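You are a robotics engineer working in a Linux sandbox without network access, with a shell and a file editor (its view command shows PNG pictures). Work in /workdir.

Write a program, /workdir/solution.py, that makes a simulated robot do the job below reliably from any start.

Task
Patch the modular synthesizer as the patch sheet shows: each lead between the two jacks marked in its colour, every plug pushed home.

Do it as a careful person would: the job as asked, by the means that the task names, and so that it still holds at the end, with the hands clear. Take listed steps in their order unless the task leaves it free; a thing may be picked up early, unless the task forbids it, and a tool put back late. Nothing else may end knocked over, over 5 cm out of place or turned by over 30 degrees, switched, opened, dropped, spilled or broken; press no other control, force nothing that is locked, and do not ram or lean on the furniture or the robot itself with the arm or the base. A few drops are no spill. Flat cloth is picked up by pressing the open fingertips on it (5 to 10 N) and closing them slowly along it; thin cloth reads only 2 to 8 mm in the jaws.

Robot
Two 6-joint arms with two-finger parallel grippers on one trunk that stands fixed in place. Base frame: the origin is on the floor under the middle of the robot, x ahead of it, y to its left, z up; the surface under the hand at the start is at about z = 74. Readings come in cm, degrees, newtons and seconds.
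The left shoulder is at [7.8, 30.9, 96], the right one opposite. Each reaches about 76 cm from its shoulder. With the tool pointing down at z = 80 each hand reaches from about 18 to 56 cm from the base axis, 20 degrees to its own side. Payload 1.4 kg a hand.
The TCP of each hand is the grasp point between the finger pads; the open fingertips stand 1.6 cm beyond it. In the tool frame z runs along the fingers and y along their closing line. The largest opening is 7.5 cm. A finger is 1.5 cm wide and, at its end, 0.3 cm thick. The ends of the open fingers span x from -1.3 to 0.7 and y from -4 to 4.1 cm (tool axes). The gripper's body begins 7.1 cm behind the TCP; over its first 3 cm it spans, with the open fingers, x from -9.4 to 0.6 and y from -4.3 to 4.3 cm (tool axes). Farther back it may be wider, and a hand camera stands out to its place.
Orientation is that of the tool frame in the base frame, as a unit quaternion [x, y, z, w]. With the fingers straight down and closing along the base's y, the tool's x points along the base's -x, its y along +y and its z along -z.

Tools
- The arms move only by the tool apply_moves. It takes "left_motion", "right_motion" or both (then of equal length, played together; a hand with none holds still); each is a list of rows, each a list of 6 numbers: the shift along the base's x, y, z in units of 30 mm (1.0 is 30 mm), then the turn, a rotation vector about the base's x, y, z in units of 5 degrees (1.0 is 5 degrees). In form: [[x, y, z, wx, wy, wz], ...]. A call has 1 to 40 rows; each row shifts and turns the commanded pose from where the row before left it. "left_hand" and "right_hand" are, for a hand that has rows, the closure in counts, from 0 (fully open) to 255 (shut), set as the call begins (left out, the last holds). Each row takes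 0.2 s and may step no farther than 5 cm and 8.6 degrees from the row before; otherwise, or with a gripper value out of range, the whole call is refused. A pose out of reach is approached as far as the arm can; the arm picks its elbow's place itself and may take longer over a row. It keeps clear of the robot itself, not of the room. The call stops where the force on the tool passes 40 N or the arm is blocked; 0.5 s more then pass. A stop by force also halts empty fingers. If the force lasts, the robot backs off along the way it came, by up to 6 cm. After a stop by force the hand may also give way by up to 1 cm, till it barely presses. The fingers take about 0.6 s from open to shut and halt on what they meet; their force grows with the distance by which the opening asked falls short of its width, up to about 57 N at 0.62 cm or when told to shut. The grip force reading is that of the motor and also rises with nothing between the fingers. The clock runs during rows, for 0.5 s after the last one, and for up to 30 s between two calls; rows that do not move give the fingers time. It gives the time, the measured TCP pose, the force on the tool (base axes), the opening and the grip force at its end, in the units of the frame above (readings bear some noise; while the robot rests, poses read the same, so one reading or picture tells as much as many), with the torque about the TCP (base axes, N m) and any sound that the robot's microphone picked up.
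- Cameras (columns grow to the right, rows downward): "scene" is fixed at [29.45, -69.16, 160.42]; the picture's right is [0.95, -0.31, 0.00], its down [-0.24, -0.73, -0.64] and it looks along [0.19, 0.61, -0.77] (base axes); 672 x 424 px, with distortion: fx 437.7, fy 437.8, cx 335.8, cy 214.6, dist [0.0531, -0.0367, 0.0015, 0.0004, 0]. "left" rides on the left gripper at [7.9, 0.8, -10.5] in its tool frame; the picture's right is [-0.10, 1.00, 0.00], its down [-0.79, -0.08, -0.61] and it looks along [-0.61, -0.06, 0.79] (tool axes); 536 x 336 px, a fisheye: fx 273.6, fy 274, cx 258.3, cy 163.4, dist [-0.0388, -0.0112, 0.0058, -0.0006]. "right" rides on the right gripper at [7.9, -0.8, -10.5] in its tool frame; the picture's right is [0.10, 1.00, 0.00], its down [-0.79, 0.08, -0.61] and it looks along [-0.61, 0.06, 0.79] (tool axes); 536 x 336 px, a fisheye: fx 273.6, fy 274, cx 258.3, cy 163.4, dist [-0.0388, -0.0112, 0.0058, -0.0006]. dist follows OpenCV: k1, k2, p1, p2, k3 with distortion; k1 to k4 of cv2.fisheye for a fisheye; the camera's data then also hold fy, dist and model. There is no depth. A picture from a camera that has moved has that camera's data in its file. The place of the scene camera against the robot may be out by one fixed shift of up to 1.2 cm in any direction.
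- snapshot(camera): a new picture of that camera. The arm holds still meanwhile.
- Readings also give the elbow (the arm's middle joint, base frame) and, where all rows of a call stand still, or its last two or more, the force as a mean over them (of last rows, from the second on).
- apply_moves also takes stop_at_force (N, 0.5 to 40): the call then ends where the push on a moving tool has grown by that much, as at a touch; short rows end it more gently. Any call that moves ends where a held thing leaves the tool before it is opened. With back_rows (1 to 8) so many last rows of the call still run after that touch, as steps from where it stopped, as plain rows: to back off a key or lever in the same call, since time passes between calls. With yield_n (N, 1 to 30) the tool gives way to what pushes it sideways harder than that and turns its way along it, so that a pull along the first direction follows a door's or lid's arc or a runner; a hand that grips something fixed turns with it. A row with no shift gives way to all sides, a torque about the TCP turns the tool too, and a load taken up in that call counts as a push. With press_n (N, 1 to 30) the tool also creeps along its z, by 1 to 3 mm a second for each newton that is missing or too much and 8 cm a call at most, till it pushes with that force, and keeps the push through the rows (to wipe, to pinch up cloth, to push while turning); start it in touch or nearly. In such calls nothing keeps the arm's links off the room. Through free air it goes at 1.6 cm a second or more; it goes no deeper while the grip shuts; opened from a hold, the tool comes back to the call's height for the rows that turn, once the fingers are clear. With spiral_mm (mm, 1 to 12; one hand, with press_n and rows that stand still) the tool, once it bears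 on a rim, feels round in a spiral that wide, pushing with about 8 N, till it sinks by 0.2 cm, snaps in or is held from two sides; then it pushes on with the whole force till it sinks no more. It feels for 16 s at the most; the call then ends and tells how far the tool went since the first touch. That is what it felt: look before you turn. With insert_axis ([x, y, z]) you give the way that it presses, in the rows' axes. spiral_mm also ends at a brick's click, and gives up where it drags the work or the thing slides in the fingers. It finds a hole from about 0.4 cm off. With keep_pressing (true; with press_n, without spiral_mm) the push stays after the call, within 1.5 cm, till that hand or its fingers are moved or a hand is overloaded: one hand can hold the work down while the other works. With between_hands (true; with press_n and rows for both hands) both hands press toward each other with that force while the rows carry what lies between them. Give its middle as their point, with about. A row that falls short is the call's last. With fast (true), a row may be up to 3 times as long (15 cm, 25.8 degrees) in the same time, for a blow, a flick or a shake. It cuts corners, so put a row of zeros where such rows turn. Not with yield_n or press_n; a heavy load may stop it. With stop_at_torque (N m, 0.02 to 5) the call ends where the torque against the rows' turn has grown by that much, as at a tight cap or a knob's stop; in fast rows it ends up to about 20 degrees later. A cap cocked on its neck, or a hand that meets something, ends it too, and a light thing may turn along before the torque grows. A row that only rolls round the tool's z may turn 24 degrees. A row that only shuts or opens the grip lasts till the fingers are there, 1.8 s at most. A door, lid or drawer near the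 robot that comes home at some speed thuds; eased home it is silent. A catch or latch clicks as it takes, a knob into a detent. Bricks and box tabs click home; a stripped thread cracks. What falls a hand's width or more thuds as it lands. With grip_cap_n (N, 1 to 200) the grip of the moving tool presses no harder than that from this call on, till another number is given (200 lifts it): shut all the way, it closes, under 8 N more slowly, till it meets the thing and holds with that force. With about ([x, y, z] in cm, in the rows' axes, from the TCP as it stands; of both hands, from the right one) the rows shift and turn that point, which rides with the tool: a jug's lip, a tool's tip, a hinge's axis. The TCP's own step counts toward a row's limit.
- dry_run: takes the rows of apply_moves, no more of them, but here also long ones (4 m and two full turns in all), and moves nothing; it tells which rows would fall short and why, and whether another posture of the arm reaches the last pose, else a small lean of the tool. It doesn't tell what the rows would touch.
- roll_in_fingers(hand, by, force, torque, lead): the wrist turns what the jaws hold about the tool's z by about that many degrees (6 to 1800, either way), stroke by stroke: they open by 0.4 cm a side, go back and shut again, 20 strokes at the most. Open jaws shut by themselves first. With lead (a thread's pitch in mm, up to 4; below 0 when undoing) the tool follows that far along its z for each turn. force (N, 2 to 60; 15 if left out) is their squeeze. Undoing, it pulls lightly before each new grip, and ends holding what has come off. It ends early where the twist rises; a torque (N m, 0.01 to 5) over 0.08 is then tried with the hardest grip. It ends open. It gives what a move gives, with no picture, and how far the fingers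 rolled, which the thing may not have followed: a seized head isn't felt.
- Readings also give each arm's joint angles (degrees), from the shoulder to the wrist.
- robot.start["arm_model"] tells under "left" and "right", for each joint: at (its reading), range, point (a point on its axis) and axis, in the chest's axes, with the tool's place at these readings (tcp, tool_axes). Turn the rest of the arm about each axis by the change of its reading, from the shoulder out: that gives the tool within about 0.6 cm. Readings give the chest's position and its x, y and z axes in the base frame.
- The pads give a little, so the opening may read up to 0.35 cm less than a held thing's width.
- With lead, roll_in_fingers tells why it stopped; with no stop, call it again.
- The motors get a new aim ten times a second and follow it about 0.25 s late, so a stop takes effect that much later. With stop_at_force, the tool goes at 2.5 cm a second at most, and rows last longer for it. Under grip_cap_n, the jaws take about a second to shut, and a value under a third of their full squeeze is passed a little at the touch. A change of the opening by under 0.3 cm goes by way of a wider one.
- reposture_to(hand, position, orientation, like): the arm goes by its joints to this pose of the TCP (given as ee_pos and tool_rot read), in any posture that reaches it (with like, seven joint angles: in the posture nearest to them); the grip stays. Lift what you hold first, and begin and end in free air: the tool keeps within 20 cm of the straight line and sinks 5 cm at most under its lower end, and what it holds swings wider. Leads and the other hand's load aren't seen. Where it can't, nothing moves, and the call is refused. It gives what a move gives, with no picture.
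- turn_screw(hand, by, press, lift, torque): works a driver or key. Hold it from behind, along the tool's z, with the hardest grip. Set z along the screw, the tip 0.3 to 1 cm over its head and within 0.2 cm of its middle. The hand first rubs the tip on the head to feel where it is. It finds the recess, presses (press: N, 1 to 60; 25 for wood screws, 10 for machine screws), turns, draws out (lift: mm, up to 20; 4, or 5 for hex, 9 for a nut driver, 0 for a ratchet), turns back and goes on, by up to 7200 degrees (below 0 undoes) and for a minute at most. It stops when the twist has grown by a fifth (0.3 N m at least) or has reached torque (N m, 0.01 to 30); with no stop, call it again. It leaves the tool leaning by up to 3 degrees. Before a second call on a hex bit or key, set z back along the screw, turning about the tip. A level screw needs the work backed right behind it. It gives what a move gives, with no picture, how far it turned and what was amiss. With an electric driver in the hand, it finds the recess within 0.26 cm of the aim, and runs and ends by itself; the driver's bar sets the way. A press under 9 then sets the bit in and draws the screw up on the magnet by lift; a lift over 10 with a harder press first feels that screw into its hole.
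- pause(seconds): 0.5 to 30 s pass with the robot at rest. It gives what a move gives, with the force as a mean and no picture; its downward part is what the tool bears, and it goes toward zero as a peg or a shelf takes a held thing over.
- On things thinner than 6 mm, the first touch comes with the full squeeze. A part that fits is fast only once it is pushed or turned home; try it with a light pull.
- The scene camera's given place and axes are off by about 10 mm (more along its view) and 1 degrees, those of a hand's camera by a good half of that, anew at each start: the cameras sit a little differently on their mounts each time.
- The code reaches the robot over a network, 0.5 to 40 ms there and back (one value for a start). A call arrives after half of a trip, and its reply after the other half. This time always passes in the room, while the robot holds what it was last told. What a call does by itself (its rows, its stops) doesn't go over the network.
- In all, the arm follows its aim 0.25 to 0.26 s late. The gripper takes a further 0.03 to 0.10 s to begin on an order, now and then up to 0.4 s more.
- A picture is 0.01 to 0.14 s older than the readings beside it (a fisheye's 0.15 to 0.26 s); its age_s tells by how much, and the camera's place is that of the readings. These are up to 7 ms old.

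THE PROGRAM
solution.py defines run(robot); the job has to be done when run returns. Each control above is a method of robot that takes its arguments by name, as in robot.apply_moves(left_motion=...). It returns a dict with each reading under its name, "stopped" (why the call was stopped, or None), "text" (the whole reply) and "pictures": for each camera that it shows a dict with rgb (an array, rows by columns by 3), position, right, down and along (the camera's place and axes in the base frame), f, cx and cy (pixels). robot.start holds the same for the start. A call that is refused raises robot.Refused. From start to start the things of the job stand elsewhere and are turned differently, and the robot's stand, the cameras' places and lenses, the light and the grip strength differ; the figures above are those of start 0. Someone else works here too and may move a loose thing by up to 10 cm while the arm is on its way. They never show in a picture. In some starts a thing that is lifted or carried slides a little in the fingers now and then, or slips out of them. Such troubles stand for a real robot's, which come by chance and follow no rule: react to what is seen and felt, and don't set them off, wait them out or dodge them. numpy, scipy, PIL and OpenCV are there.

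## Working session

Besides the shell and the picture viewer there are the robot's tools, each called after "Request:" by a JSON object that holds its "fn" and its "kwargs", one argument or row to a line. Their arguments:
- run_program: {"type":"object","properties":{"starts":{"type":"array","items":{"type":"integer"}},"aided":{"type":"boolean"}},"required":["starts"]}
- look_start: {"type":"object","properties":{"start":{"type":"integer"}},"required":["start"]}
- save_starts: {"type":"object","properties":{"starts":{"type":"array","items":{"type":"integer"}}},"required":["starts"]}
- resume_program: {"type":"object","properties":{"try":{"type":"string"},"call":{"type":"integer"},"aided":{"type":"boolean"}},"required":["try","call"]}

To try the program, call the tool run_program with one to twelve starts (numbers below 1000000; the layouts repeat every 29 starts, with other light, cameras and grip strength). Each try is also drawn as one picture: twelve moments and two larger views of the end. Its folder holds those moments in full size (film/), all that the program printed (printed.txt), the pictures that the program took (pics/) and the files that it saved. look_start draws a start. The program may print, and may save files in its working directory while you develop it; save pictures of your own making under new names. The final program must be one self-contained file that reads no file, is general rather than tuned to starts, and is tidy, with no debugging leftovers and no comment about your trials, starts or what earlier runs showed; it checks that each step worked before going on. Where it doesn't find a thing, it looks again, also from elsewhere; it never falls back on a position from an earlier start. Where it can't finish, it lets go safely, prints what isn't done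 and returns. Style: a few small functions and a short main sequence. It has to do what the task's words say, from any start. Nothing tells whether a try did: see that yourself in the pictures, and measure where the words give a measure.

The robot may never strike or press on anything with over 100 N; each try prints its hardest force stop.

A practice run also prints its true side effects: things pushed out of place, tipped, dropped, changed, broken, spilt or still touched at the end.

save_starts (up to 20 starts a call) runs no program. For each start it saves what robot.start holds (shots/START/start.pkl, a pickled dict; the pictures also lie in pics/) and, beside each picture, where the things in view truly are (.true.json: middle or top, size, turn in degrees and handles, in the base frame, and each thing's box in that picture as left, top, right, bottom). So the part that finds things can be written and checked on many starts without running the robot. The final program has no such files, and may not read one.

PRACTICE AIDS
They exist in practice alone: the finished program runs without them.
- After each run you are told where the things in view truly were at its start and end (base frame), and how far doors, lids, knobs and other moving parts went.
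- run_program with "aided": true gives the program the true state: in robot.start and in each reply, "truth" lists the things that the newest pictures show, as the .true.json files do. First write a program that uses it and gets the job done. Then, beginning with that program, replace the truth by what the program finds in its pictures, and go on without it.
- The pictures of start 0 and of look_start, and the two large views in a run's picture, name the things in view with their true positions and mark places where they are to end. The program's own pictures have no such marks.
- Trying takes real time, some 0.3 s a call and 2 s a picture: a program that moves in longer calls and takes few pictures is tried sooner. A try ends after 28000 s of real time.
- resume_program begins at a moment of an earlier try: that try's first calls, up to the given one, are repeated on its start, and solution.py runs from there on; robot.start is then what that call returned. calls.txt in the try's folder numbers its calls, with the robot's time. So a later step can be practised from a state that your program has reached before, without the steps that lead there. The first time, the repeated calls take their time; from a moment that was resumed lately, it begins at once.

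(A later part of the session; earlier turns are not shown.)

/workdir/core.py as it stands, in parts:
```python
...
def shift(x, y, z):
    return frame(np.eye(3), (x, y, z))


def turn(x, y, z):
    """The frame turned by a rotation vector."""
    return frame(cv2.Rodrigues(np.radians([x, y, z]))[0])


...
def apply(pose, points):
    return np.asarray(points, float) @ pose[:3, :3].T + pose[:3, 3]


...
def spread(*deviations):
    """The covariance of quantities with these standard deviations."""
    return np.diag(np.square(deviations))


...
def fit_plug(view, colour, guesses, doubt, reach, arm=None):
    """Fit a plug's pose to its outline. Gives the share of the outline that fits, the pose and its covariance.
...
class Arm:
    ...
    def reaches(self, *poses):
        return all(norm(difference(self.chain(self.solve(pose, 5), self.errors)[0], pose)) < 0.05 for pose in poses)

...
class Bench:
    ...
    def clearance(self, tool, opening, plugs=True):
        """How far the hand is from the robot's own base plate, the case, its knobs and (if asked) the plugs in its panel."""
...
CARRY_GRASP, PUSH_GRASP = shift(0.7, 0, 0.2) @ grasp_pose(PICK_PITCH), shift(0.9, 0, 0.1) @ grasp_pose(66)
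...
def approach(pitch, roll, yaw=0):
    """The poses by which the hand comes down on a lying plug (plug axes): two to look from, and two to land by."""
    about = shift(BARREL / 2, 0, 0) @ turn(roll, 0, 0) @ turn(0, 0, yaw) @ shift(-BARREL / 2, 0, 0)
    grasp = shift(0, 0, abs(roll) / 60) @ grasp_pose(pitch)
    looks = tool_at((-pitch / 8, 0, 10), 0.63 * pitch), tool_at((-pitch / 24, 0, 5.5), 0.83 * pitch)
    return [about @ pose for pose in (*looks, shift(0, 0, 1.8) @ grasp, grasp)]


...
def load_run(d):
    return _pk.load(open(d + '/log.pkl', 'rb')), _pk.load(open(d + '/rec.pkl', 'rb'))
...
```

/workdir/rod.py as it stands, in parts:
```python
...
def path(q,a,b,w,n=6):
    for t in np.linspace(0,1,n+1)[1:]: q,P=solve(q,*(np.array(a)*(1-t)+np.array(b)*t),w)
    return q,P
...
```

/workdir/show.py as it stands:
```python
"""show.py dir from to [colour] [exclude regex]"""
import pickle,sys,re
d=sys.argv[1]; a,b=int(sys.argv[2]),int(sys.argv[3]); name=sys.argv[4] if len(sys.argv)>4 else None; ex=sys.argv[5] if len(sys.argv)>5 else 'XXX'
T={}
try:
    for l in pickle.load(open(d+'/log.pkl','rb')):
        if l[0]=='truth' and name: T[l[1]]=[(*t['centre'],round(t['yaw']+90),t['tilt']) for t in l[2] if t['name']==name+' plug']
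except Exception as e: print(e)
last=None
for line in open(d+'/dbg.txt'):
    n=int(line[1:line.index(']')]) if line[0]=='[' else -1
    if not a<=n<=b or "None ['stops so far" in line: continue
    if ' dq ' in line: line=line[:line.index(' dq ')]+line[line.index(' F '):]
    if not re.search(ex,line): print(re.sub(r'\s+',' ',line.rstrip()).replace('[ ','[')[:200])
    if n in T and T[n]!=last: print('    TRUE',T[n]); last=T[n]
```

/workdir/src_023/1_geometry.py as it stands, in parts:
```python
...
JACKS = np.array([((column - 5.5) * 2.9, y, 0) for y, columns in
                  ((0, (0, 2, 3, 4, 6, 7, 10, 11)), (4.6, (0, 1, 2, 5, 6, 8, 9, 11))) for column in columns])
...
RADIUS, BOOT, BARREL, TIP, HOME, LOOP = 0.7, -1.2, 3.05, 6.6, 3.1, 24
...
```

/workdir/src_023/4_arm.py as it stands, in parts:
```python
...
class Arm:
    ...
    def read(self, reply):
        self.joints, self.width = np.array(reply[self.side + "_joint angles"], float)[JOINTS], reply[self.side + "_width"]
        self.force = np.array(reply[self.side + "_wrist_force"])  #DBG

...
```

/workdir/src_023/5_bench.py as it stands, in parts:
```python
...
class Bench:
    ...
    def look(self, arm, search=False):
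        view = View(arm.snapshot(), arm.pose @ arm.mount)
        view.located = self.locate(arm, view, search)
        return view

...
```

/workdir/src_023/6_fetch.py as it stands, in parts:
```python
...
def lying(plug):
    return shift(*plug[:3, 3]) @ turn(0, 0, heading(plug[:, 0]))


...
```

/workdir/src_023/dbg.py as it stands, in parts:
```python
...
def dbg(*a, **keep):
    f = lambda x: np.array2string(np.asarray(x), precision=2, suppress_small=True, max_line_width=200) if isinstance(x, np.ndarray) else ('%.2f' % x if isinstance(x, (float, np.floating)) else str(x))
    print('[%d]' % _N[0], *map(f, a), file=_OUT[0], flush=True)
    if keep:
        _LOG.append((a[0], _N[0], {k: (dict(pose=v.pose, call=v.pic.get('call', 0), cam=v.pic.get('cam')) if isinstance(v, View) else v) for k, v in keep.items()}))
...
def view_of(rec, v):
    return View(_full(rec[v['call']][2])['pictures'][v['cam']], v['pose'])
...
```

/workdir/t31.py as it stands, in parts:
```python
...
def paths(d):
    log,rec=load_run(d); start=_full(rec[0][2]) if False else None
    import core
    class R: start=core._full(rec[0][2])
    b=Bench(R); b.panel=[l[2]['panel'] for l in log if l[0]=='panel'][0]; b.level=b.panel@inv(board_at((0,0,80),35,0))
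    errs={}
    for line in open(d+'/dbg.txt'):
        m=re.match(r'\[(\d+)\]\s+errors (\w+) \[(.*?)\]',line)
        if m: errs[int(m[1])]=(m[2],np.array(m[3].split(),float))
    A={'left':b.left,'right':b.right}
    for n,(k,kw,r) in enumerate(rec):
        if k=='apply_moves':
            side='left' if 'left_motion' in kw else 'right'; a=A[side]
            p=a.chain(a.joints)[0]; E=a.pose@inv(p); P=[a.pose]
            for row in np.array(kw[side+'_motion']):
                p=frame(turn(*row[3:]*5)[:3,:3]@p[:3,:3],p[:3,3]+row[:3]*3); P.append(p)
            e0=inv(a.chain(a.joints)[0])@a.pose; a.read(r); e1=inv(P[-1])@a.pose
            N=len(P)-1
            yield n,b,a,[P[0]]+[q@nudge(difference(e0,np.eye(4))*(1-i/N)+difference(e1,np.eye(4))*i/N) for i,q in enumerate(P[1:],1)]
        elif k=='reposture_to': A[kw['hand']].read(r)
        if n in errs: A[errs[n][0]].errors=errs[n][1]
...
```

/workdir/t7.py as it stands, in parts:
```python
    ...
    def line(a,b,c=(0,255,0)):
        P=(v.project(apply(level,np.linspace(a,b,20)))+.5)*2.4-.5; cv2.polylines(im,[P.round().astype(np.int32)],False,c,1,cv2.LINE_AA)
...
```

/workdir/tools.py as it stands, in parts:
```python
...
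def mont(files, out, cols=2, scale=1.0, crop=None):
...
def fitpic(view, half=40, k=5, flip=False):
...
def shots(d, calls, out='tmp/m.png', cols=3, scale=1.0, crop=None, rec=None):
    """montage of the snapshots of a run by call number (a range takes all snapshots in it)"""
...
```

```bash
cd /workdir && python3 - <<'E'
from tools import *
import pickle
shots('runs/023_start46',[44,46],'tmp/a.png',2,1.3)
shots('runs/023_start68',range(40,48),'tmp/b.png',2,1.3)
mont([cv2.imread('tmp/a.png'),cv2.imread('tmp/b.png')[:437]],'tmp/m.png',1)
E
python3 show.py runs/023_start68 14 50 yellow '  move|errors|marks|trim|held|push|plan .*\[\]' | cut -c1-170;  python3 show.py runs/023_start68 705 800 yellow '  move|errors|marks|trim|spot|seen|plan .*\[\]' | cut -c1-170
```

```text
    TRUE [(54.9, 22.0, 75.6, 1, 90), (55.0, 17.8, 75.6, 1, 90)]
[15] spot yellow 1.00 [54.58 20.19 75.6 ] 0.00
[15] spot yellow 0.80 [54.28 16.29 75.6 ] 0.00
[15] spot yellow 0.76 [48.88 20.34 75.6 ] -180.00
[15] lookout yellow left 3
[15] plan [5.52 27.6 75.6 ] -1.15 [(187, 'left', 2, -15, 0), (269, 'left', 4, -30, 0)]
[17] plug 0.95 [52.94 20.14 75.65] [-0. 2.7 0. ] -1.36
[19] plug 0.95 [52.9 20.45 75.72] [-0. 2.56 0. ] -1.12
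    TRUE [(42.5, 1.3, 87.1, 15, 36), (55.3, 15.6, 75.6, 200, 90)]
[24] try 2
    TRUE [(45.0, 1.1, 83.9, 15, 38), (55.1, 15.7, 75.6, 196, 91)]
    TRUE [(45.0, 1.1, 83.9, 15, 38), (55.1, 15.7, 75.6, 198, 90)]
    TRUE [(44.7, 1.3, 83.9, 15, 38), (55.0, 15.9, 75.6, 17, 90)]
    TRUE [(44.7, 1.3, 83.8, 15, 38), (55.0, 15.9, 75.6, 18, 90)]
    TRUE [(44.9, 1.2, 83.8, 15, 38), (55.0, 15.9, 75.6, 18, 90)]
    TRUE [(45.9, 1.3, 82.3, 15, 37), (54.9, 16.1, 75.6, 18, 90)]
    TRUE [(45.9, 1.4, 82.3, 3, 37), (54.9, 16.1, 75.6, 19, 90)]
[36] regrip [0.15 0.1 -0.3 0.17 0.43 0.34]
    TRUE [(46.4, 1.4, 81.7, 4, 37), (54.9, 16.1, 75.6, 19, 90)]
    TRUE [(47.0, 1.4, 80.8, 4, 36), (54.9, 16.1, 75.6, 20, 90)]
[40] !! apply_moves None ['heard: snap']
    TRUE [(47.1, 1.4, 80.7, 4, 36), (54.9, 16.1, 75.6, 20, 90)]
[42] HOME yellow 2
[45] spot yellow 0.73 [53.83 14.33 75.6 ] 30.00
[45] spot yellow 0.72 [44.68 11.18 74.7 ] -180.00
[45] spot yellow 0.69 [40.48 9.83 74.7 ] -160.00
[45] lookout yellow left 3
[47] spot yellow 0.83 [33.28 8.63 74.7 ] 150.00
[47] spot yellow 0.81 [51.88 12.98 74.7 ] 20.00
[47] spot yellow 0.77 [46.18 11.33 74.7 ] 0.00
[47] lookout yellow left 3
[50] spot yellow 0.85 [44.83 11.7 74.7 ] 20.00
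[50] spot yellow 0.77 [47.68 6.45 74.7 ] -40.00
[50] spot yellow 0.76 [33.28 8.25 74.7 ] -180.00
[50] lookout yellow right 3
    TRUE [(47.1, 1.4, 80.7, 2, 35), (54.7, 16.5, 75.6, 18, 90)]
[705] lookout yellow left 2
[708] lookout yellow right 3
[711] lookout yellow left 3
[713] lookout yellow left 2
[716] lookout yellow right 0
[718] lookout yellow right 0
[718] plan [4.57 27.53 75.6 ] 20.00 [(271, 'left', 4, -30, 0)]
[718] relay left 0 [51.9 20.16 75.6 ] 20.00 grasp [-20. 0. 0.]
[721] plug 0.97 [52.5 13.8 75.68] [-0.09 1.93 0. ] 14.77
[723] plug 0.97 [52.39 13.73 75.85] [-0.08 1.91 0. ] 14.76
    TRUE [(47.1, 1.4, 80.7, 2, 35), (54.8, 16.3, 75.6, 18, 90)]
    TRUE [(47.1, 1.4, 80.7, 2, 35), (53.8, 22.5, 75.6, 22, 90)]
    TRUE [(47.1, 1.4, 80.7, 2, 35), (53.7, 22.2, 75.6, 38, 90)]
[729] laid
    TRUE [(47.1, 1.4, 80.7, 2, 35), (53.8, 22.2, 75.6, 35, 90)]
[731] caged
    TRUE [(47.1, 1.4, 80.7, 2, 35), (41.8, -7.4, 87.1, -29, 34)]
[735] held 0.91 True 1.29 [0.99 -0. 1. ] [49.56 0.54] tip [-5.65 0.75 -0.81]
[735] try 4
    TRUE [(47.1, 1.4, 80.7, 2, 35), (43.1, -7.5, 83.9, -29, 36)]
[737] held 0.86 True 1.29 [0.99 -0. 1. ] [49.58 0.31] tip [-2.34 1. -1.49]
    TRUE [(47.1, 1.4, 80.7, 2, 35), (44.2, -7.5, 83.4, -27, 39)]
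    TRUE [(47.1, 1.4, 80.7, 2, 35), (45.2, -7.5, 83.1, -26, 41)]
    TRUE [(47.1, 1.4, 80.7, 2, 35), (45.3, -7.6, 83.1, -26, 41)]
    TRUE [(47.1, 1.4, 80.7, 2, 35), (45.3, -8.0, 83.0, -28, 40)]
[743] held 0.87 True 1.29 [0.97 0.01 1. ] [49.78 -0.1 ] tip [-0.27 -0.45 -0.41]
[744] stir 2.00 [-0.07 0.08 -0.23]
    TRUE [(47.1, 1.4, 80.7, 2, 35), (45.4, -7.5, 82.8, -28, 39)]
[745] stir 2.50 [-0.05 0.04 -0.26]
    TRUE [(47.1, 1.4, 80.7, 2, 35), (45.5, -7.5, 82.8, -28, 40)]
[746] stir 3.00 [0.07 0.12 -0.28]
    TRUE [(47.1, 1.4, 80.7, 2, 35), (45.6, -7.4, 82.8, -28, 40)]
[747] stir 3.50 [0.1 0.09 -0.2 ]
    TRUE [(47.1, 1.4, 80.7, 2, 35), (45.6, -7.4, 82.7, -28, 40)]
[748] stir 4.00 [0.2 0.12 -0.21]
    TRUE [(47.1, 1.4, 80.7, 2, 35), (45.7, -7.4, 82.7, -28, 40)]
[749] stir 4.50 [0.2 0.12 -0.21]
    TRUE [(47.1, 1.4, 80.7, 2, 35), (45.7, -7.4, 82.6, -28, 40)]
[750] stir 5.00 [0.23 0.13 -0.24]
[751] stir 5.50 [0.41 0.17 -0.33]
    TRUE [(47.1, 1.4, 80.7, 2, 35), (45.9, -7.4, 82.4, -28, 40)]
[752] held 0.91 True 1.29 [0.96 -0. 1. ] [49.78 0.06] tip [0.57 0. -0.06]
    TRUE [(47.1, 1.4, 80.7, 2, 35), (45.7, -7.0, 82.2, -39, 45)]
[755] regrip [0.16 0.55 -0.41 0.43 0.71 1.01]
[757] push 12 False [0.92 0.21 -0.09 0.23 -0.13 0.53] [-15.2 7.4 7.7] 1.39
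    TRUE [(47.1, 1.4, 80.7, 2, 35), (46.0, -7.4, 82.2, -39, 41)]
[758] push 16 False [1.19 0.29 -0.02 0.29 -0.15 0.63] [-16.5 6.2 13.6] 1.39
    TRUE [(47.1, 1.4, 80.7, 2, 35), (46.1, -7.4, 82.1, -39, 41)]
[759] push 20 False [1.4 0.35 0.01 0.57 -0.19 0.76] [-19.2 7.1 18.6] 1.40
    TRUE [(47.1, 1.4, 80.7, 2, 35), (46.2, -7.4, 82.0, -38, 41)]
[760] push 24 False [1.61 0.44 0.04 0.86 -0.23 0.89] [-18. 3.9 22.2] 1.42
    TRUE [(47.1, 1.4, 80.7, 2, 35), (46.3, -7.4, 81.9, -39, 41)]
[761] push 27 False [1.72 0.48 0.08 0.78 -0.26 0.94] [-14.9 0.7 26.1] 1.43
    TRUE [(47.1, 1.4, 80.7, 2, 35), (46.3, -7.4, 81.8, -39, 41)]
    TRUE [(47.1, 1.4, 80.7, 2, 35), (46.4, -7.2, 81.9, -42, 37)]
[764] regrip [0.06 0.37 -0.13 0.29 0.31 0.9 ]
[766] push 12 False [0.6 0.45 -0.16 -0.08 0.12 1.03] [-13.3 3.7 10.2] 1.55
    TRUE [(47.1, 1.4, 80.7, 3, 35), (46.5, -7.2, 81.8, -48, 38)]
[767] push 16 False [0.94 0.45 -0.23 0.05 0.23 1.05] [-16.7 5.4 14.1] 1.55
    TRUE [(47.1, 1.4, 80.7, 3, 35), (46.7, -7.2, 81.7, -58, 36)]
[768] push 20 False [1.05 0.47 -0.25 0.47 0.36 1.51] [-19. 4.1 18.1] 1.54
    TRUE [(47.1, 1.4, 80.7, 3, 35), (46.7, -7.2, 81.6, -64, 36)]
[769] push 24 False [1.26 0.56 -0.27 0.39 0.33 1.56] [-10.2 -4.7 23.7] 1.54
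    TRUE [(47.1, 1.4, 80.7, 3, 35), (46.8, -7.2, 81.6, -66, 36)]
[770] push 27 False [1.56 0.59 -0.27 0.49 0.29 1.77] [-23.3 4.1 24.7] 1.55
    TRUE [(47.1, 1.4, 80.7, 3, 35), (46.9, -7.2, 81.4, -69, 36)]
[773] regrip [0.42 0.26 -0.59 0.01 0.6 0.78]
[775] push 12 False [0.95 0.11 -0.24 -0.47 0.05 0.41] [-15.3 5.8 10.4] 1.35
    TRUE [(47.1, 1.4, 80.7, 3, 35), (47.0, -7.2, 81.3, -68, 35)]
[776] push 16 False [1.27 0.16 -0.24 0.21 0.11 0.67] [-14.6 5.1 15.5] 1.35
    TRUE [(47.1, 1.4, 80.7, 3, 35), (47.1, -7.2, 81.2, -69, 35)]
[777] push 20 False [1.41 0.21 -0.22 0.03 0.09 0.76] [-11.2 -0.3 19.4] 1.35
    TRUE [(47.1, 1.4, 80.7, 3, 35), (47.2, -7.2, 81.1, -69, 35)]
[778] push 24 False [1.64 0.32 -0.22 0. 0. 0.93] [-17.4 3.4 23.1] 1.35
    TRUE [(47.1, 1.4, 80.7, 3, 35), (47.2, -7.2, 81.0, -69, 35)]
[779] push 27 False [1.9 0.39 -0.2 0.43 -0.07 0.9 ] [-23.4 8.1 24.2] 1.30
    TRUE [(47.1, 1.4, 80.7, 3, 35), (47.3, -7.2, 80.9, -69, 35)]
    TRUE [(47.1, 1.4, 80.7, 3, 35), (47.3, -7.2, 80.9, -70, 36)]
[782] regrip [0.51 0.26 -0.55 -0.24 0.52 0.46]
[784] !! apply_moves None ['heard: snap']
    TRUE [(47.1, 1.4, 80.7, 3, 35), (47.4, -7.2, 80.9, -69, 35)]
[784] push 12 True [1.05 0.11 -0.28 -0.6 -0.18 -0.14] [-13.7 5.5 10. ] 1.27
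[786] HOME yellow 4
    TRUE [(47.1, 1.4, 80.7, 3, 35), (47.3, -7.2, 80.8, -69, 35)]
    TRUE [(47.1, 1.4, 80.7, 3, 35), (47.3, -7.2, 80.9, -64, 35)]
[792] final
[792] final
```

View /workdir/tmp/m.png

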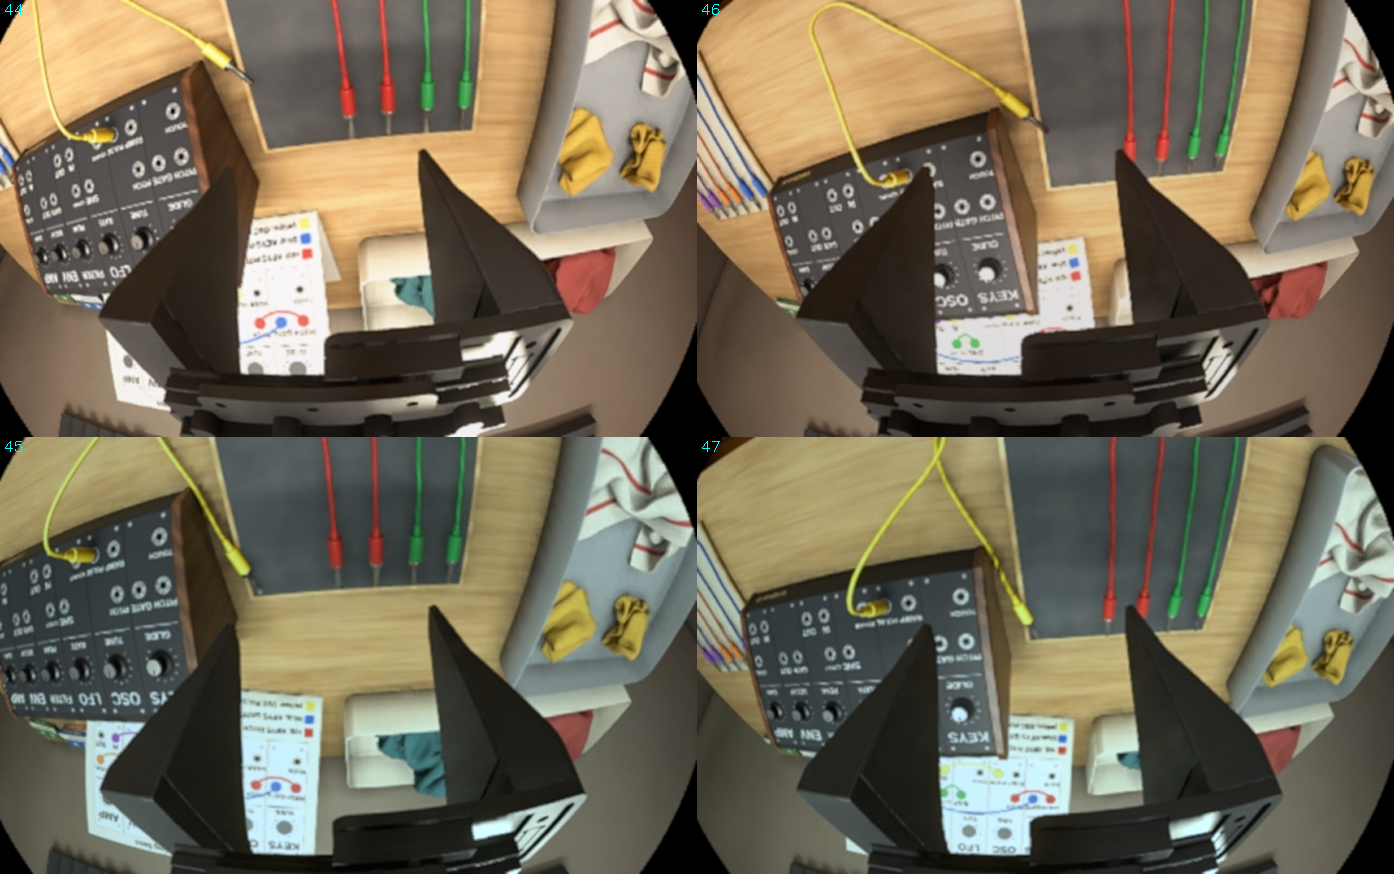

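```bash
cd /workdir && cat > t40.py <<'E'
from t31 import *
import core
core.dbg=lambda *a,**k:None
def state(d,n):
    """bench as it was at call n"""
    for m,b,a,P in paths(d):
        if m>=n-1: break
    log,rec=load_run(d); return b,log,rec
if __name__=='__main__':
  for d,n,plug in (('runs/023_start46',46,shift(43.42,35.05,74.7)@turn(0,0,40)@shift(-1.5,0,0)),('runs/023_start68',45,shift(52.4,13.75,75.6)@turn(0,0,15))):
    b,log,rec=state(d,n); print(apply(inv(b.level),plug[:3,3]))
    for yaw in (0,180):
      for pitch in (48,20,0,-15):
        print(yaw,pitch,end=': ')
        for roll in (-30,-20,-10,0,10,20,30):
            P=approach(pitch,roll,yaw); c=[b.clearance(plug@p,3.2) for p in P]
            print('%d:%.1f/%d%s%s'%(roll,min(c),np.argmin(c),'R' if b.left.reaches(plug@P[-1]) else '-','L' if b.left.reaches(plug@P[0]) else '-'),end=' ')
        print()
E
python3 t40.py
```

```text
[-3.51353052 19.61660218 74.7       ]
0 48: -30:-0.5/3RL -20:-0.6/3RL -10:-0.7/3RL 0:-0.8/3RL 10:-1.3/3RL 20:-2.1/2RL 30:-2.4/1RL 
0 20: -30:-0.6/3RL -20:-0.7/3RL -10:-0.7/3RL 0:-0.7/2RL 10:-0.8/2RL 20:-1.6/2RL 30:-2.9/3RL 
0 0: -30:-0.6/3RL -20:-0.7/3RL -10:-0.7/3RL 0:-1.1/3RL 10:-2.1/3RL 20:-2.3/3RL 30:-2.7/3R- 
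0 -15: -30:-0.5/3RL -20:-0.6/3RL -10:-0.7/3RL 0:-0.9/3RL 10:-2.0/1RL 20:-2.1/3-- 30:-3.0/3-- 
180 48: -30:0.7/3-- -20:0.4/3-- -10:0.3/3-- 0:-0.3/3-- 10:-1.4/3-- 20:-2.4/3-- 30:-2.5/3-- 
180 20: -30:0.4/3-- -20:0.0/3-- -10:-0.5/3-- 0:-1.0/3-- 10:-1.4/3-- 20:-2.4/1-- 30:-3.1/2-- 
180 0: -30:-0.1/3-- -20:-0.4/3-- -10:-0.6/3-- 0:-1.0/3-- 10:-1.8/3-- 20:-2.7/3-- 30:-3.3/3-- 
180 -15: -30:-0.3/3-- -20:-0.5/3-- -10:-0.7/3-- 0:-0.9/3-- 10:-2.2/3-- 20:-2.2/2-- 30:-2.8/3-- 
[ 5.09302214 21.12180462 75.6       ]
0 48: -30:-0.3/3RL -20:-0.9/3RL -10:-1.6/3RL 0:-2.4/3RL 10:-3.0/3RL 20:-3.7/3RL 30:-4.2/3RL 
0 20: -30:0.7/3RL -20:-0.3/3RL -10:-1.4/3RL 0:-2.3/3RL 10:-3.0/3RL 20:-3.8/3R- 30:-4.5/1-- 
0 0: -30:0.6/3RL -20:0.3/3RL -10:-0.8/3RL 0:-1.8/3RL 10:-2.9/3-- 20:-3.8/3-- 30:-4.6/3-- 
0 -15: -30:0.8/3RL -20:0.6/3-L -10:-0.4/3-- 0:-1.4/2-- 10:-2.6/2-- 20:-3.7/3-- 30:-4.7/3-- 
180 48: -30:1.3/3-- -20:1.1/3-- -10:0.7/3-- 0:-0.7/3-- 10:-1.9/3-- 20:-3.1/3-- 30:-4.3/3-- 
180 20: -30:1.2/3-- -20:0.9/3-- -10:-0.3/3-- 0:-1.3/3-- 10:-2.1/3-- 20:-3.6/1-- 30:-4.5/1-- 
180 0: -30:0.7/3-- -20:-0.2/3-- -10:-1.0/3-- 0:-1.9/2-- 10:-2.4/2-- 20:-3.7/2-- 30:-4.9/1-- 
180 -15: -30:-0.2/3-- -20:-0.9/3-- -10:-1.6/3-- 0:-2.2/3-- 10:-2.7/2-- 20:-3.7/2-- 30:-4.7/2-- 
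```

```bash
cd /workdir && python3 show.py runs/023_start36 174 232 blue 'errors|marks|spot|stir [2-5]\.[05]0 .*X' | grep -v "stir [2-4]" | cut -c1-190
```

```text
[174] move right 17 [40.67 -11.43 98.68] err [-0.25 0.14 -0.32] [-0.14 0.15 0.14] F [-8.6 -5.4 -3.9] w 7.49
    TRUE [(51.1, 13.4, 83.4, 21, 36), (51.1, -8.8, 75.6, -40, 90)]
[175] lookout blue right 1
[175] plan [2. -27.8 75.6] -40.91 [(391, 'left', 9, -55, 0)]
[176] move right 13 [25. -52.12 100.07] err [0. -0.12 0.07] [-0.02 0.11 -0.32] F [5.3 -5.2 1.6] w 7.49
[177] move left 30 [44.18 -3.96 85.16] err [-0.33 -0.15 -0.44] [0.54 0.37 -0.22] F [-0.8 0. 2. ] w 3.20
[178] plug 0.97 [49.21 -7.86 76. ] [0. 0.18 -0. ] -40.86
[179] move left 5 [47.6 -6.37 81.46] err [-0.09 0.18 -0.04] [0.22 0.26 -0.17] F [0. -1.1 3.4] w 3.20
[180] plug 0.90 [49.13 -7.89 76.04] [0. -0.16 0. ] -40.57
[181] move left 8 [48.73 -7.81 77.05] err [-0.14 -0.15 0.22] [-0.06 -0.09 -0.11] F [1.4 0.4 3.8] w 3.20
[182] move left 3 [49.02 -7.78 77. ] err [0.15 -0.12 0.47] [-0.64 -0.37 -0.43] F [-5.7 4.3 4.9] w 1.78
[185] move left 43 [46.84 34.06 92.11] err [0.1 -0.01 -0.07] [0.45 0.06 -0.13] F [-2.4 0.5 1.6] w 1.29
    TRUE [(51.1, 13.4, 83.4, 21, 36), (47.8, 34.1, 89.5, 6, 35)]
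[186] held 0.79 True 1.29 [0.32 -0.01 0.94] [50.16 -0. ] tip [-4.83 0.09 0.11]
[186] try 0
[187] move left 4 [49.05 33.87 88.94] err [0.09 0.03 0. ] [0.09 -0.14 -0.01] F [-9.4 -3.4 -1.4] w 1.29
    TRUE [(51.1, 13.4, 83.4, 21, 36), (50.0, 33.8, 86.3, 7, 36)]
[188] held 0.49 True 1.29 [0.23 -0.01 0.94] [49.13 0.31] tip [-0.83 -0. 0.08]
[188] trim [-0.04 -0.04] [-0.82 0.8 ]
[189] move left 4 [50.08 33.72 87.39] err [-0.53 -0.08 0.73] [-0.37 1.22 -0.01] F [-14.5 -3. 2.7] w 1.29
    TRUE [(51.1, 13.4, 83.4, 21, 36), (50.9, 33.6, 84.9, 7, 35)]
[190] held 0.62 True 1.29 [0.15 -0.01 0.95] [53.24 -0.07] tip [0.89 0.01 -0.57]
[191] move left 4 [47.67 33.88 90.79] err [0.13 0.03 -0.22] [0.13 -0.17 -0.18] F [9.1 2.9 -0.8] w 1.29
    TRUE [(51.1, 13.4, 83.4, 21, 36), (48.7, 33.6, 88.1, 7, 35)]
[192] held 0.55 True 1.29 [0.16 -0.01 0.95] [49.22 0.01] tip [-2.91 -0.09 -0.2 ]
[192] try 0
[193] move left 3 [48.91 33.94 88.84] err [0.09 -0.06 -0.31] [-0.31 0.21 -0.09] F [9.4 4.8 -0.2] w 1.29
    TRUE [(51.1, 13.4, 83.4, 21, 36), (49.8, 34.0, 86.2, 9, 38)]
[194] held 0.46 True 1.29 [0.21 -0. 0.94] [49.26 0.03] tip [-0.84 0.31 0.34]
[194] trim [0.3 -0.12] [-0.85 1.04]
[195] trim [0.13 -0.04] [-0.31 -0.76]
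    TRUE [(51.1, 13.4, 83.4, 21, 36), (50.0, 34.0, 86.2, 9, 38)]
[196] trim [0.08 0.06] [-0.46 -1.03]
    TRUE [(51.1, 13.4, 83.4, 21, 36), (50.1, 34.0, 86.2, 9, 39)]
[197] trim [-0.01 -0.01] [-0.56 -1. ]
    TRUE [(51.1, 13.4, 83.4, 21, 36), (50.2, 33.9, 86.3, 9, 39)]
[198] move left 5 [49.77 33.83 88.41] err [-0.75 -0.01 1.66] [-0.48 1.13 0.38] F [-12.3 -2.6 6.1] w 1.29
    TRUE [(51.1, 13.4, 83.4, 21, 35), (50.7, 33.9, 86.1, 9, 38)]
[199] held 0.54 True 1.29 [0.1 0. 0.95] [50.75 -0.1 ] tip [-0.1 -0.3 0.48]
[206] stir 5.00 [-0.18 -0.06 0.01]
    TRUE [(51.1, 13.4, 83.4, 21, 35), (50.7, 33.8, 86.1, 9, 38)]
[207] stir 5.50 [-0.05 0.42 -0.67]
    TRUE [(51.1, 13.4, 83.4, 21, 35), (50.2, 33.5, 85.5, 9, 37)]
[208] held 0.85 True 1.29 [-0.07 0.01 1.01] [46.56 0.03] tip [0.32 0.18 0.01]
[209] move left 4 [46.92 33.61 90.96] err [-0.08 -0.06 -0.16] [0.24 0. -0.22] F [8.8 3.2 -0.5] w 1.29
    TRUE [(51.1, 13.4, 83.4, 21, 35), (48.0, 33.5, 88.2, 9, 37)]
[210] held 0.64 True 1.29 [0.12 -0. 0.96] [49.42 -0.01] tip [-3.4 0.29 -0.49]
[210] try 0
[211] move left 3 [48.64 34.18 88.95] err [-0.17 0.19 -0.22] [0.63 0.2 0.12] F [-10.6 -5.6 -1.1] w 1.29
    TRUE [(51.1, 13.4, 83.4, 21, 35), (49.7, 34.0, 86.4, 7, 37)]
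[212] held 0.80 True 1.29 [-0. -0. 0.96] [53.03 -0.05] tip [-0.87 0.33 -0.36]
[212] trim [0.33 -0.36] [1.21 -1.22]
[213] trim [-0.2 0.19] [-0.52 -1.09]
    TRUE [(51.1, 13.4, 83.4, 21, 35), (50.2, 34.0, 86.5, 7, 38)]
[214] trim [-0.09 0.08] [0.56 0.67]
    TRUE [(51.1, 13.4, 83.4, 21, 35), (50.2, 34.1, 86.5, 7, 38)]
[215] trim [-0.13 0.13] [0.85 0.79]
[216] trim [0.01 0.03] [0.91 0.73]
    TRUE [(51.1, 13.4, 83.4, 21, 35), (50.0, 34.1, 86.5, 7, 38)]
[217] move left 5 [49.75 34.23 88.31] err [-0.77 0.04 1.34] [-0.32 1.02 0.12] F [-14.1 -4.7 3.3] w 1.29
    TRUE [(51.1, 13.4, 83.4, 21, 35), (50.5, 34.2, 86.0, 7, 37)]
[218] held 0.65 True 1.29 [0.05 -0. 0.96] [52.73 -0.06] tip [-0.09 0.14 0.12]
    TRUE [(51.1, 13.4, 83.4, 21, 35), (50.5, 34.2, 86.0, 7, 36)]
    TRUE [(51.1, 13.4, 83.4, 21, 35), (50.8, 33.6, 86.2, 7, 37)]
[225] stir 5.00 [-0.14 -0.38 -0.31]
    TRUE [(51.2, 13.4, 83.4, 21, 35), (50.8, 33.4, 86.2, 7, 36)]
[226] stir 5.50 [0.01 0.38 -0.72]
    TRUE [(51.2, 13.4, 83.4, 21, 35), (50.3, 33.6, 85.6, 7, 35)]
[227] held 0.90 True 1.29 [-0.08 0.01 1.02] [45.66 0.11] tip [0.38 0.17 0.04]
[228] move left 4 [47.16 33.94 91.15] err [-0.04 0.04 -0.1 ] [-0.04 -0.06 -0.09] F [9.3 3.3 -0.4] w 1.29
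    TRUE [(51.2, 13.4, 83.4, 21, 35), (48.0, 33.7, 88.3, 7, 35)]
[229] held 0.73 True 1.29 [-0.11 -0.01 0.98] [52.5 -0.17] tip [-3.3 0.36 -0.87]
[229] TROUBLE the blue plug does not find its jack
[230] move left 6 [43.77 33.92 95.87] err [-0. 0.02 -0.04] [0.16 -0.26 -0.04] F [7.7 3.9 1.2] w 1.29
    TRUE [(51.2, 13.4, 83.4, 21, 35), (44.6, 33.7, 93.2, 7, 35)]
```

```bash
cd /workdir && cat > ev.py <<'E'
"""collect held views with their truth -> tmp/ev_<run>.pkl"""
from t31 import *
import pickle,os
def collect(d):
    log,rec=load_run(d); poses={}
    for n,b,a,P in paths(d): poses[n]=P[-1]
    truth={l[1]:l[2] for l in log if l[0]=='truth'}
    def plugs(n,c): return [t for t in truth.get(n,[]) if t['name']==c+' plug']
    lines=open(d+'/dbg.txt').read().split('\n')
    homes=[(int(l[1:l.index(']')]),l.split()[2],int(l.split()[3])) for l in lines if '] HOME' in l]
    A,B=[],[]
    for n,c,j in homes:
        want=apply(b.panel,JACKS[j]+(0,0,.9)); P=[np.array(p['centre']) for m in range(n-3,n+4) for p in plugs(m,c) if norm(p['centre']-want)<2.5]
        if P: A.append(want); B.append(P[-1])
    A,B=np.array(A),np.array(B); a0,b0=A.mean(0),B.mean(0); u,v=(A-a0)[:,:2],(B-b0)[:,:2]
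    th=np.degrees(np.arctan2((u[:,0]*v[:,1]-u[:,1]*v[:,0]).sum(),(u*v).sum())); T=shift(*a0)@turn(0,0,-th)@shift(*-b0)   # true -> believed
    def near(n,c,plug):
        P=[(norm(apply(T,p['centre'])-apply(plug,(2.7,0,0))),p) for p in plugs(n,c)]; P=[p for p in P if p[0]<2.8]
        if not P: return None,None
        p=min(P,key=lambda p:p[0])[1]; return apply(T,p['centre']),p['tilt']
    out=[]; cur=None; look=None
    for l in log:
        if l[0]=='lookout': look=l
        if l[0]=='plug':
            if cur is None or cur['held'] or len(cur['views'])==2 or l[1]>cur['n']+2:
                cur=dict(run=d,n=l[1],colour=l[2]['colour'],look=view_of(rec,look[2]['v']),views=[],held=[],panel=b.panel,T=T,est=[]); out.append(cur)
            cur['views'].append(view_of(rec,l[2]['v'])); cur['est'].append(l[2]['plug'])
            if len(cur['views'])==2:
                cur['grip']=poses.get(l[1]+3); cur['true'],cur['tilt']=near(l[1],cur['colour'],l[2]['plug'])
                cur['direct']=any(m[0]=='held' and l[1]+5<=m[1]<=l[1]+6 for m in log)
        if l[0]=='held':
            k=l[2]; t,tilt=near(l[1],k['colour'],k['plug']); line=next(x for x in lines if x.startswith('[%d] held'%l[1]))
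            cur['held'].append(dict(n=l[1],view=view_of(rec,k['v']),tool=k['tool'],plug=k['plug'],width=k['width'],true=t,tilt=tilt,share=float(line.split()[2]),tip=np.array(line[line.rindex('[')+1:-1].split(),float)))
    for c in out:
        for v in [c['look']]+c['views']+[h['view'] for h in c['held']]: v.rgb=v.rgb.astype(np.uint8); v.pic=None
    return out
def load(pattern):
    import glob
    for d in sorted(glob.glob(pattern)):
        f='tmp/ev_%s.pkl'%os.path.basename(d)
        if not os.path.exists(f): pickle.dump(collect(d),open(f,'wb'))
        for c in pickle.load(open(f,'rb')):
            for v in [c['look']]+c['views']+[h['view'] for h in c['held']]: v.rgb=v.rgb.astype(np.float32)
            yield c
def tilt_err(plug,h):
    """by how much the plug must be turned about its y to have the true tilt"""
    f=lambda a: np.degrees(np.arccos(-(plug@turn(0,a,0))[2,0]))
    return (h['tilt']-f(0))/(f(1)-f(0))
def pitch_of(plug,tool): return np.degrees(np.arcsin((inv(plug)@tool)[0,2]))
if __name__=='__main__':
    for c in load(sys.argv[1]):
        H=[h for h in c['held'] if h['true'] is not None]
        if not H: continue
        g=pitch_of(lying(c['est'][1]),c['grip']) if c['direct'] else np.nan
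        print(c['run'][-2:],c['n'],c['colour'][:3],'grip %.1f'%g,'a%.1f'%(inv(H[0]['plug'])@H[0]['tool'])[0,3],' '.join('%.0f/%.0f%s'%(pitch_of(h['plug']@turn(0,tilt_err(h['plug'],h),0),h['tool']),pitch_of(h['plug'],h['tool']),'' if h['share']>.6 else '?') for h in H))
E
rm -f tmp/ev_*.pkl; python3 ev.py 'runs/023_start*'; python3 ev.py 'runs/021_start*' > /dev/null
```

```text
31 17 yel grip 49.9 a1.0 50/51 50/51 49/51
31 45 yel grip 49.6 a0.8 49/50 49/50 49/51 50/50
31 86 pur grip 47.5 a-0.5 47/48 46/47 46/47
31 117 pur grip 48.3 a-0.0 47/47 47/47 47/47
31 157 blu grip 48.3 a0.4 47/49 48/49 48/49
31 185 blu grip 48.6 a0.4 47/48 47/48 48/48
31 286 red grip 49.1 a0.4 49/50 48/50 49/50
31 312 red grip 49.1 a0.9 48/49 48/49 48/49
31 347 gre grip 48.3 a0.2 48/49 47/48 48/49
31 375 gre grip 49.5 a0.4 48/48 48/49 48/49?
35 17 yel grip 48.5 a0.8 48/51 48/50 48/51 48/50
35 51 yel grip 49.7 a1.4 49/51 50/52 50/52 50/51
35 102 pur grip 48.6 a0.4 48/49 48/49 48/49
35 133 pur grip 48.1 a-0.0 41/43 42/40 42/42 42/41
35 185 blu grip 48.6 a0.6 47/49 47/49 48/48
35 214 blu grip nan a1.8 50/51 50/51 50/52
35 252 red grip 48.5 a0.6 48/49 47/49 48/49
35 280 red grip 48.9 a0.8 48/50 48/50 48/50
35 380 gre grip 48.6 a0.4 49/50 49/50 49/50
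35 408 gre grip 49.2 a0.9 48/49 48/50 48/50
36 17 yel grip 49.1 a0.5 49/50 49/49 49/50
36 46 yel grip 48.7 a0.2 48/49 48/49 48/49
36 73 pur grip 48.1 a-0.0 48/48 48/48 48/48 48/48
36 110 pur grip 48.5 a-0.3 49/49 49/49? 50/49
36 142 blu grip 48.7 a0.3 48/50 48/50 48/50 48/49
36 178 blu grip 48.8 a0.3 48/50 48/49? 47/53 48/49? 47/49? 47/51? 46/47 46/49 45/53 45/53 46/46 45/53
36 243 blu grip 48.1 a0.3 55/51 53/51 56/50 54/50 55/50 56/49 55/51 53/50
36 304 red grip 49.1 a0.5 48/52 49/51 49/50
36 411 gre grip 48.5 a0.0 48/49 49/49 48/50
36 454 gre grip 48.5 a-0.1 47/48 48/48 48/48 47/48
42 17 yel grip 49.1 a0.6 48/50 49/50 48/50
42 47 yel grip nan a-0.1 48/51 49/51 48/51
42 100 pur grip 48.5 a-0.1 48/48 48/49 48/48
42 128 pur grip 48.0 a-0.2 48/49 48/49 48/49
42 168 blu grip 48.9 a0.3 48/50 48/50 49/50
42 200 blu grip 49.3 a0.7 48/49 47/49 48/49
42 228 red grip 48.6 a0.4 48/49 48/50 49/50
42 258 red grip 48.6 a0.6 48/49 48/49 49/49
42 346 gre grip 48.5 a-0.0 48/48 48/49 48/49
42 370 gre grip 48.6 a0.5 49/50 48/50 49/50
46 17 yel grip 49.1 a0.6 49/50 49/50 49/50
46 167 pur grip 49.0 a0.4 49/49 49/49 48/49 48/48
46 196 pur grip 48.3 a-0.3 54/55 55/55 54/55 54/55 55/56 54/59 54/53 53/55
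46 245 blu grip 48.4 a0.2 48/49 48/49 48/49
46 277 blu grip 48.7 a0.2 48/50 48/49 48/50 48/49
46 313 red grip 48.2 a-0.0 47/48 47/48 47/48
46 345 red grip 48.7 a0.2 48/49 47/49 48/49 48/49 48/48 48/49 48/49
46 482 gre grip 48.4 a-0.5 48/47 48/48 48/47 48/48
46 511 gre grip 48.6 a-0.0 50/51 51/52 50/52
68 17 yel grip 48.9 a0.6 48/49 49/49 49/50
68 220 pur grip 48.7 a-0.6 48/48? 48/49 49/49
68 249 pur grip 48.4 a-0.7 55/50 55/48? 56/50
68 282 pur grip 48.5 a-0.1 48/50? 49/50 48/49 48/49
68 321 blu grip 48.7 a0.1 48/50 49/50 48/49
68 347 blu grip 49.2 a0.5 47/48 48/48 47/48
68 372 red grip 49.1 a0.6 49/50 49/50 49/49 47/49
68 405 red grip 48.5 a0.4 47/49 48/49 48/49
68 532 gre grip 49.9 a0.6 48/50 49/50 48/50
68 562 gre grip 48.6 a-0.1 46/49 45/49? 47/49
68 721 yel grip nan a1.0 48/50 48/50 49/50 49/50
```

```bash
cd /workdir && cat > t41.py <<'E'
from ev import *
from tools import *
import core
core.dbg=lambda *a,**k:None
class Ar: pass
def inhand(c,h,fit=None):
    a=Ar(); a.pose=h['tool']; a.width=h['width']
    guesses = [a.pose @ inv(CARRY_GRASP) @ shift(-along, 0, 0) @ turn(0, tilt, 0) for along in (0, -0.7, 0.7, 1.4, 2.1) for tilt in sorted(range(-16, 17, 4), key=abs)]
    return fit_plug(h['view'],c['colour'],guesses,spread(1,.08,.3,.5,8,1),.6,a)
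if __name__=='__main__':
  ims=[]
  for spec in sys.argv[1:]:
    d,ns=spec.split(':'); ns=list(map(int,ns.split(',')))
    for c in load('runs/'+d):
        for h in c['held']:
            if h['n'] in ns:
                s,p,_=inhand(c,h); im=fitpic(h['view'],32,5)
                t=p@turn(0,tilt_err(p,h),0) if h['true'] is not None else p
                cv2.putText(im,'%d s%.2f %.0f true %.0f'%(h['n'],s,pitch_of(p,h['tool']),pitch_of(t,h['tool'])),(3,14),0,.5,(0,255,255)); ims.append(im)
  mont(ims,'tmp/m.png',4)
E
python3 t41.py 023_start36:186,188,190,194,212,227,251,253 023_start68:255,257 023_start35:22,26
python3 - <<'E'
import sys; sys.argv=['']
from ev import *
for pat in ('runs/021_start*','runs/023_start*'):
  R={}
  for c in load(pat):
    for h in c['held']:
        if h['tip'][0]>.85 and h['share']>.6: R.setdefault(c['run'][-2:],[]).append(h['tip'])
  for k,v in R.items(): print(k,len(v),np.median(v,0).round(2),np.std(v,0).round(2))
E
```

```text
29 11 [0.99 0.01 0.  ] [0.06 0.05 0.02]
30 11 [ 0.98 -0.01 -0.04] [0.59 0.03 0.05]
32 14 [1.08 0.06 0.  ] [0.39 0.08 0.15]
33 12 [ 1.02  0.02 -0.01] [0.29 0.03 0.03]
31 11 [ 1.06  0.01 -0.03] [0.11 0.03 0.04]
35 7 [ 0.96  0.04 -0.06] [0.05 0.02 0.08]
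36 11 [ 0.89  0.01 -0.03] [0.09 0.04 0.24]
42 12 [ 0.96  0.02 -0.09] [0.09 0.04 0.04]
46 9 [ 1.01  0.14 -0.02] [0.07 0.06 0.05]
68 7 [ 0.96  0.   -0.04] [0.06 0.05 0.04]
```

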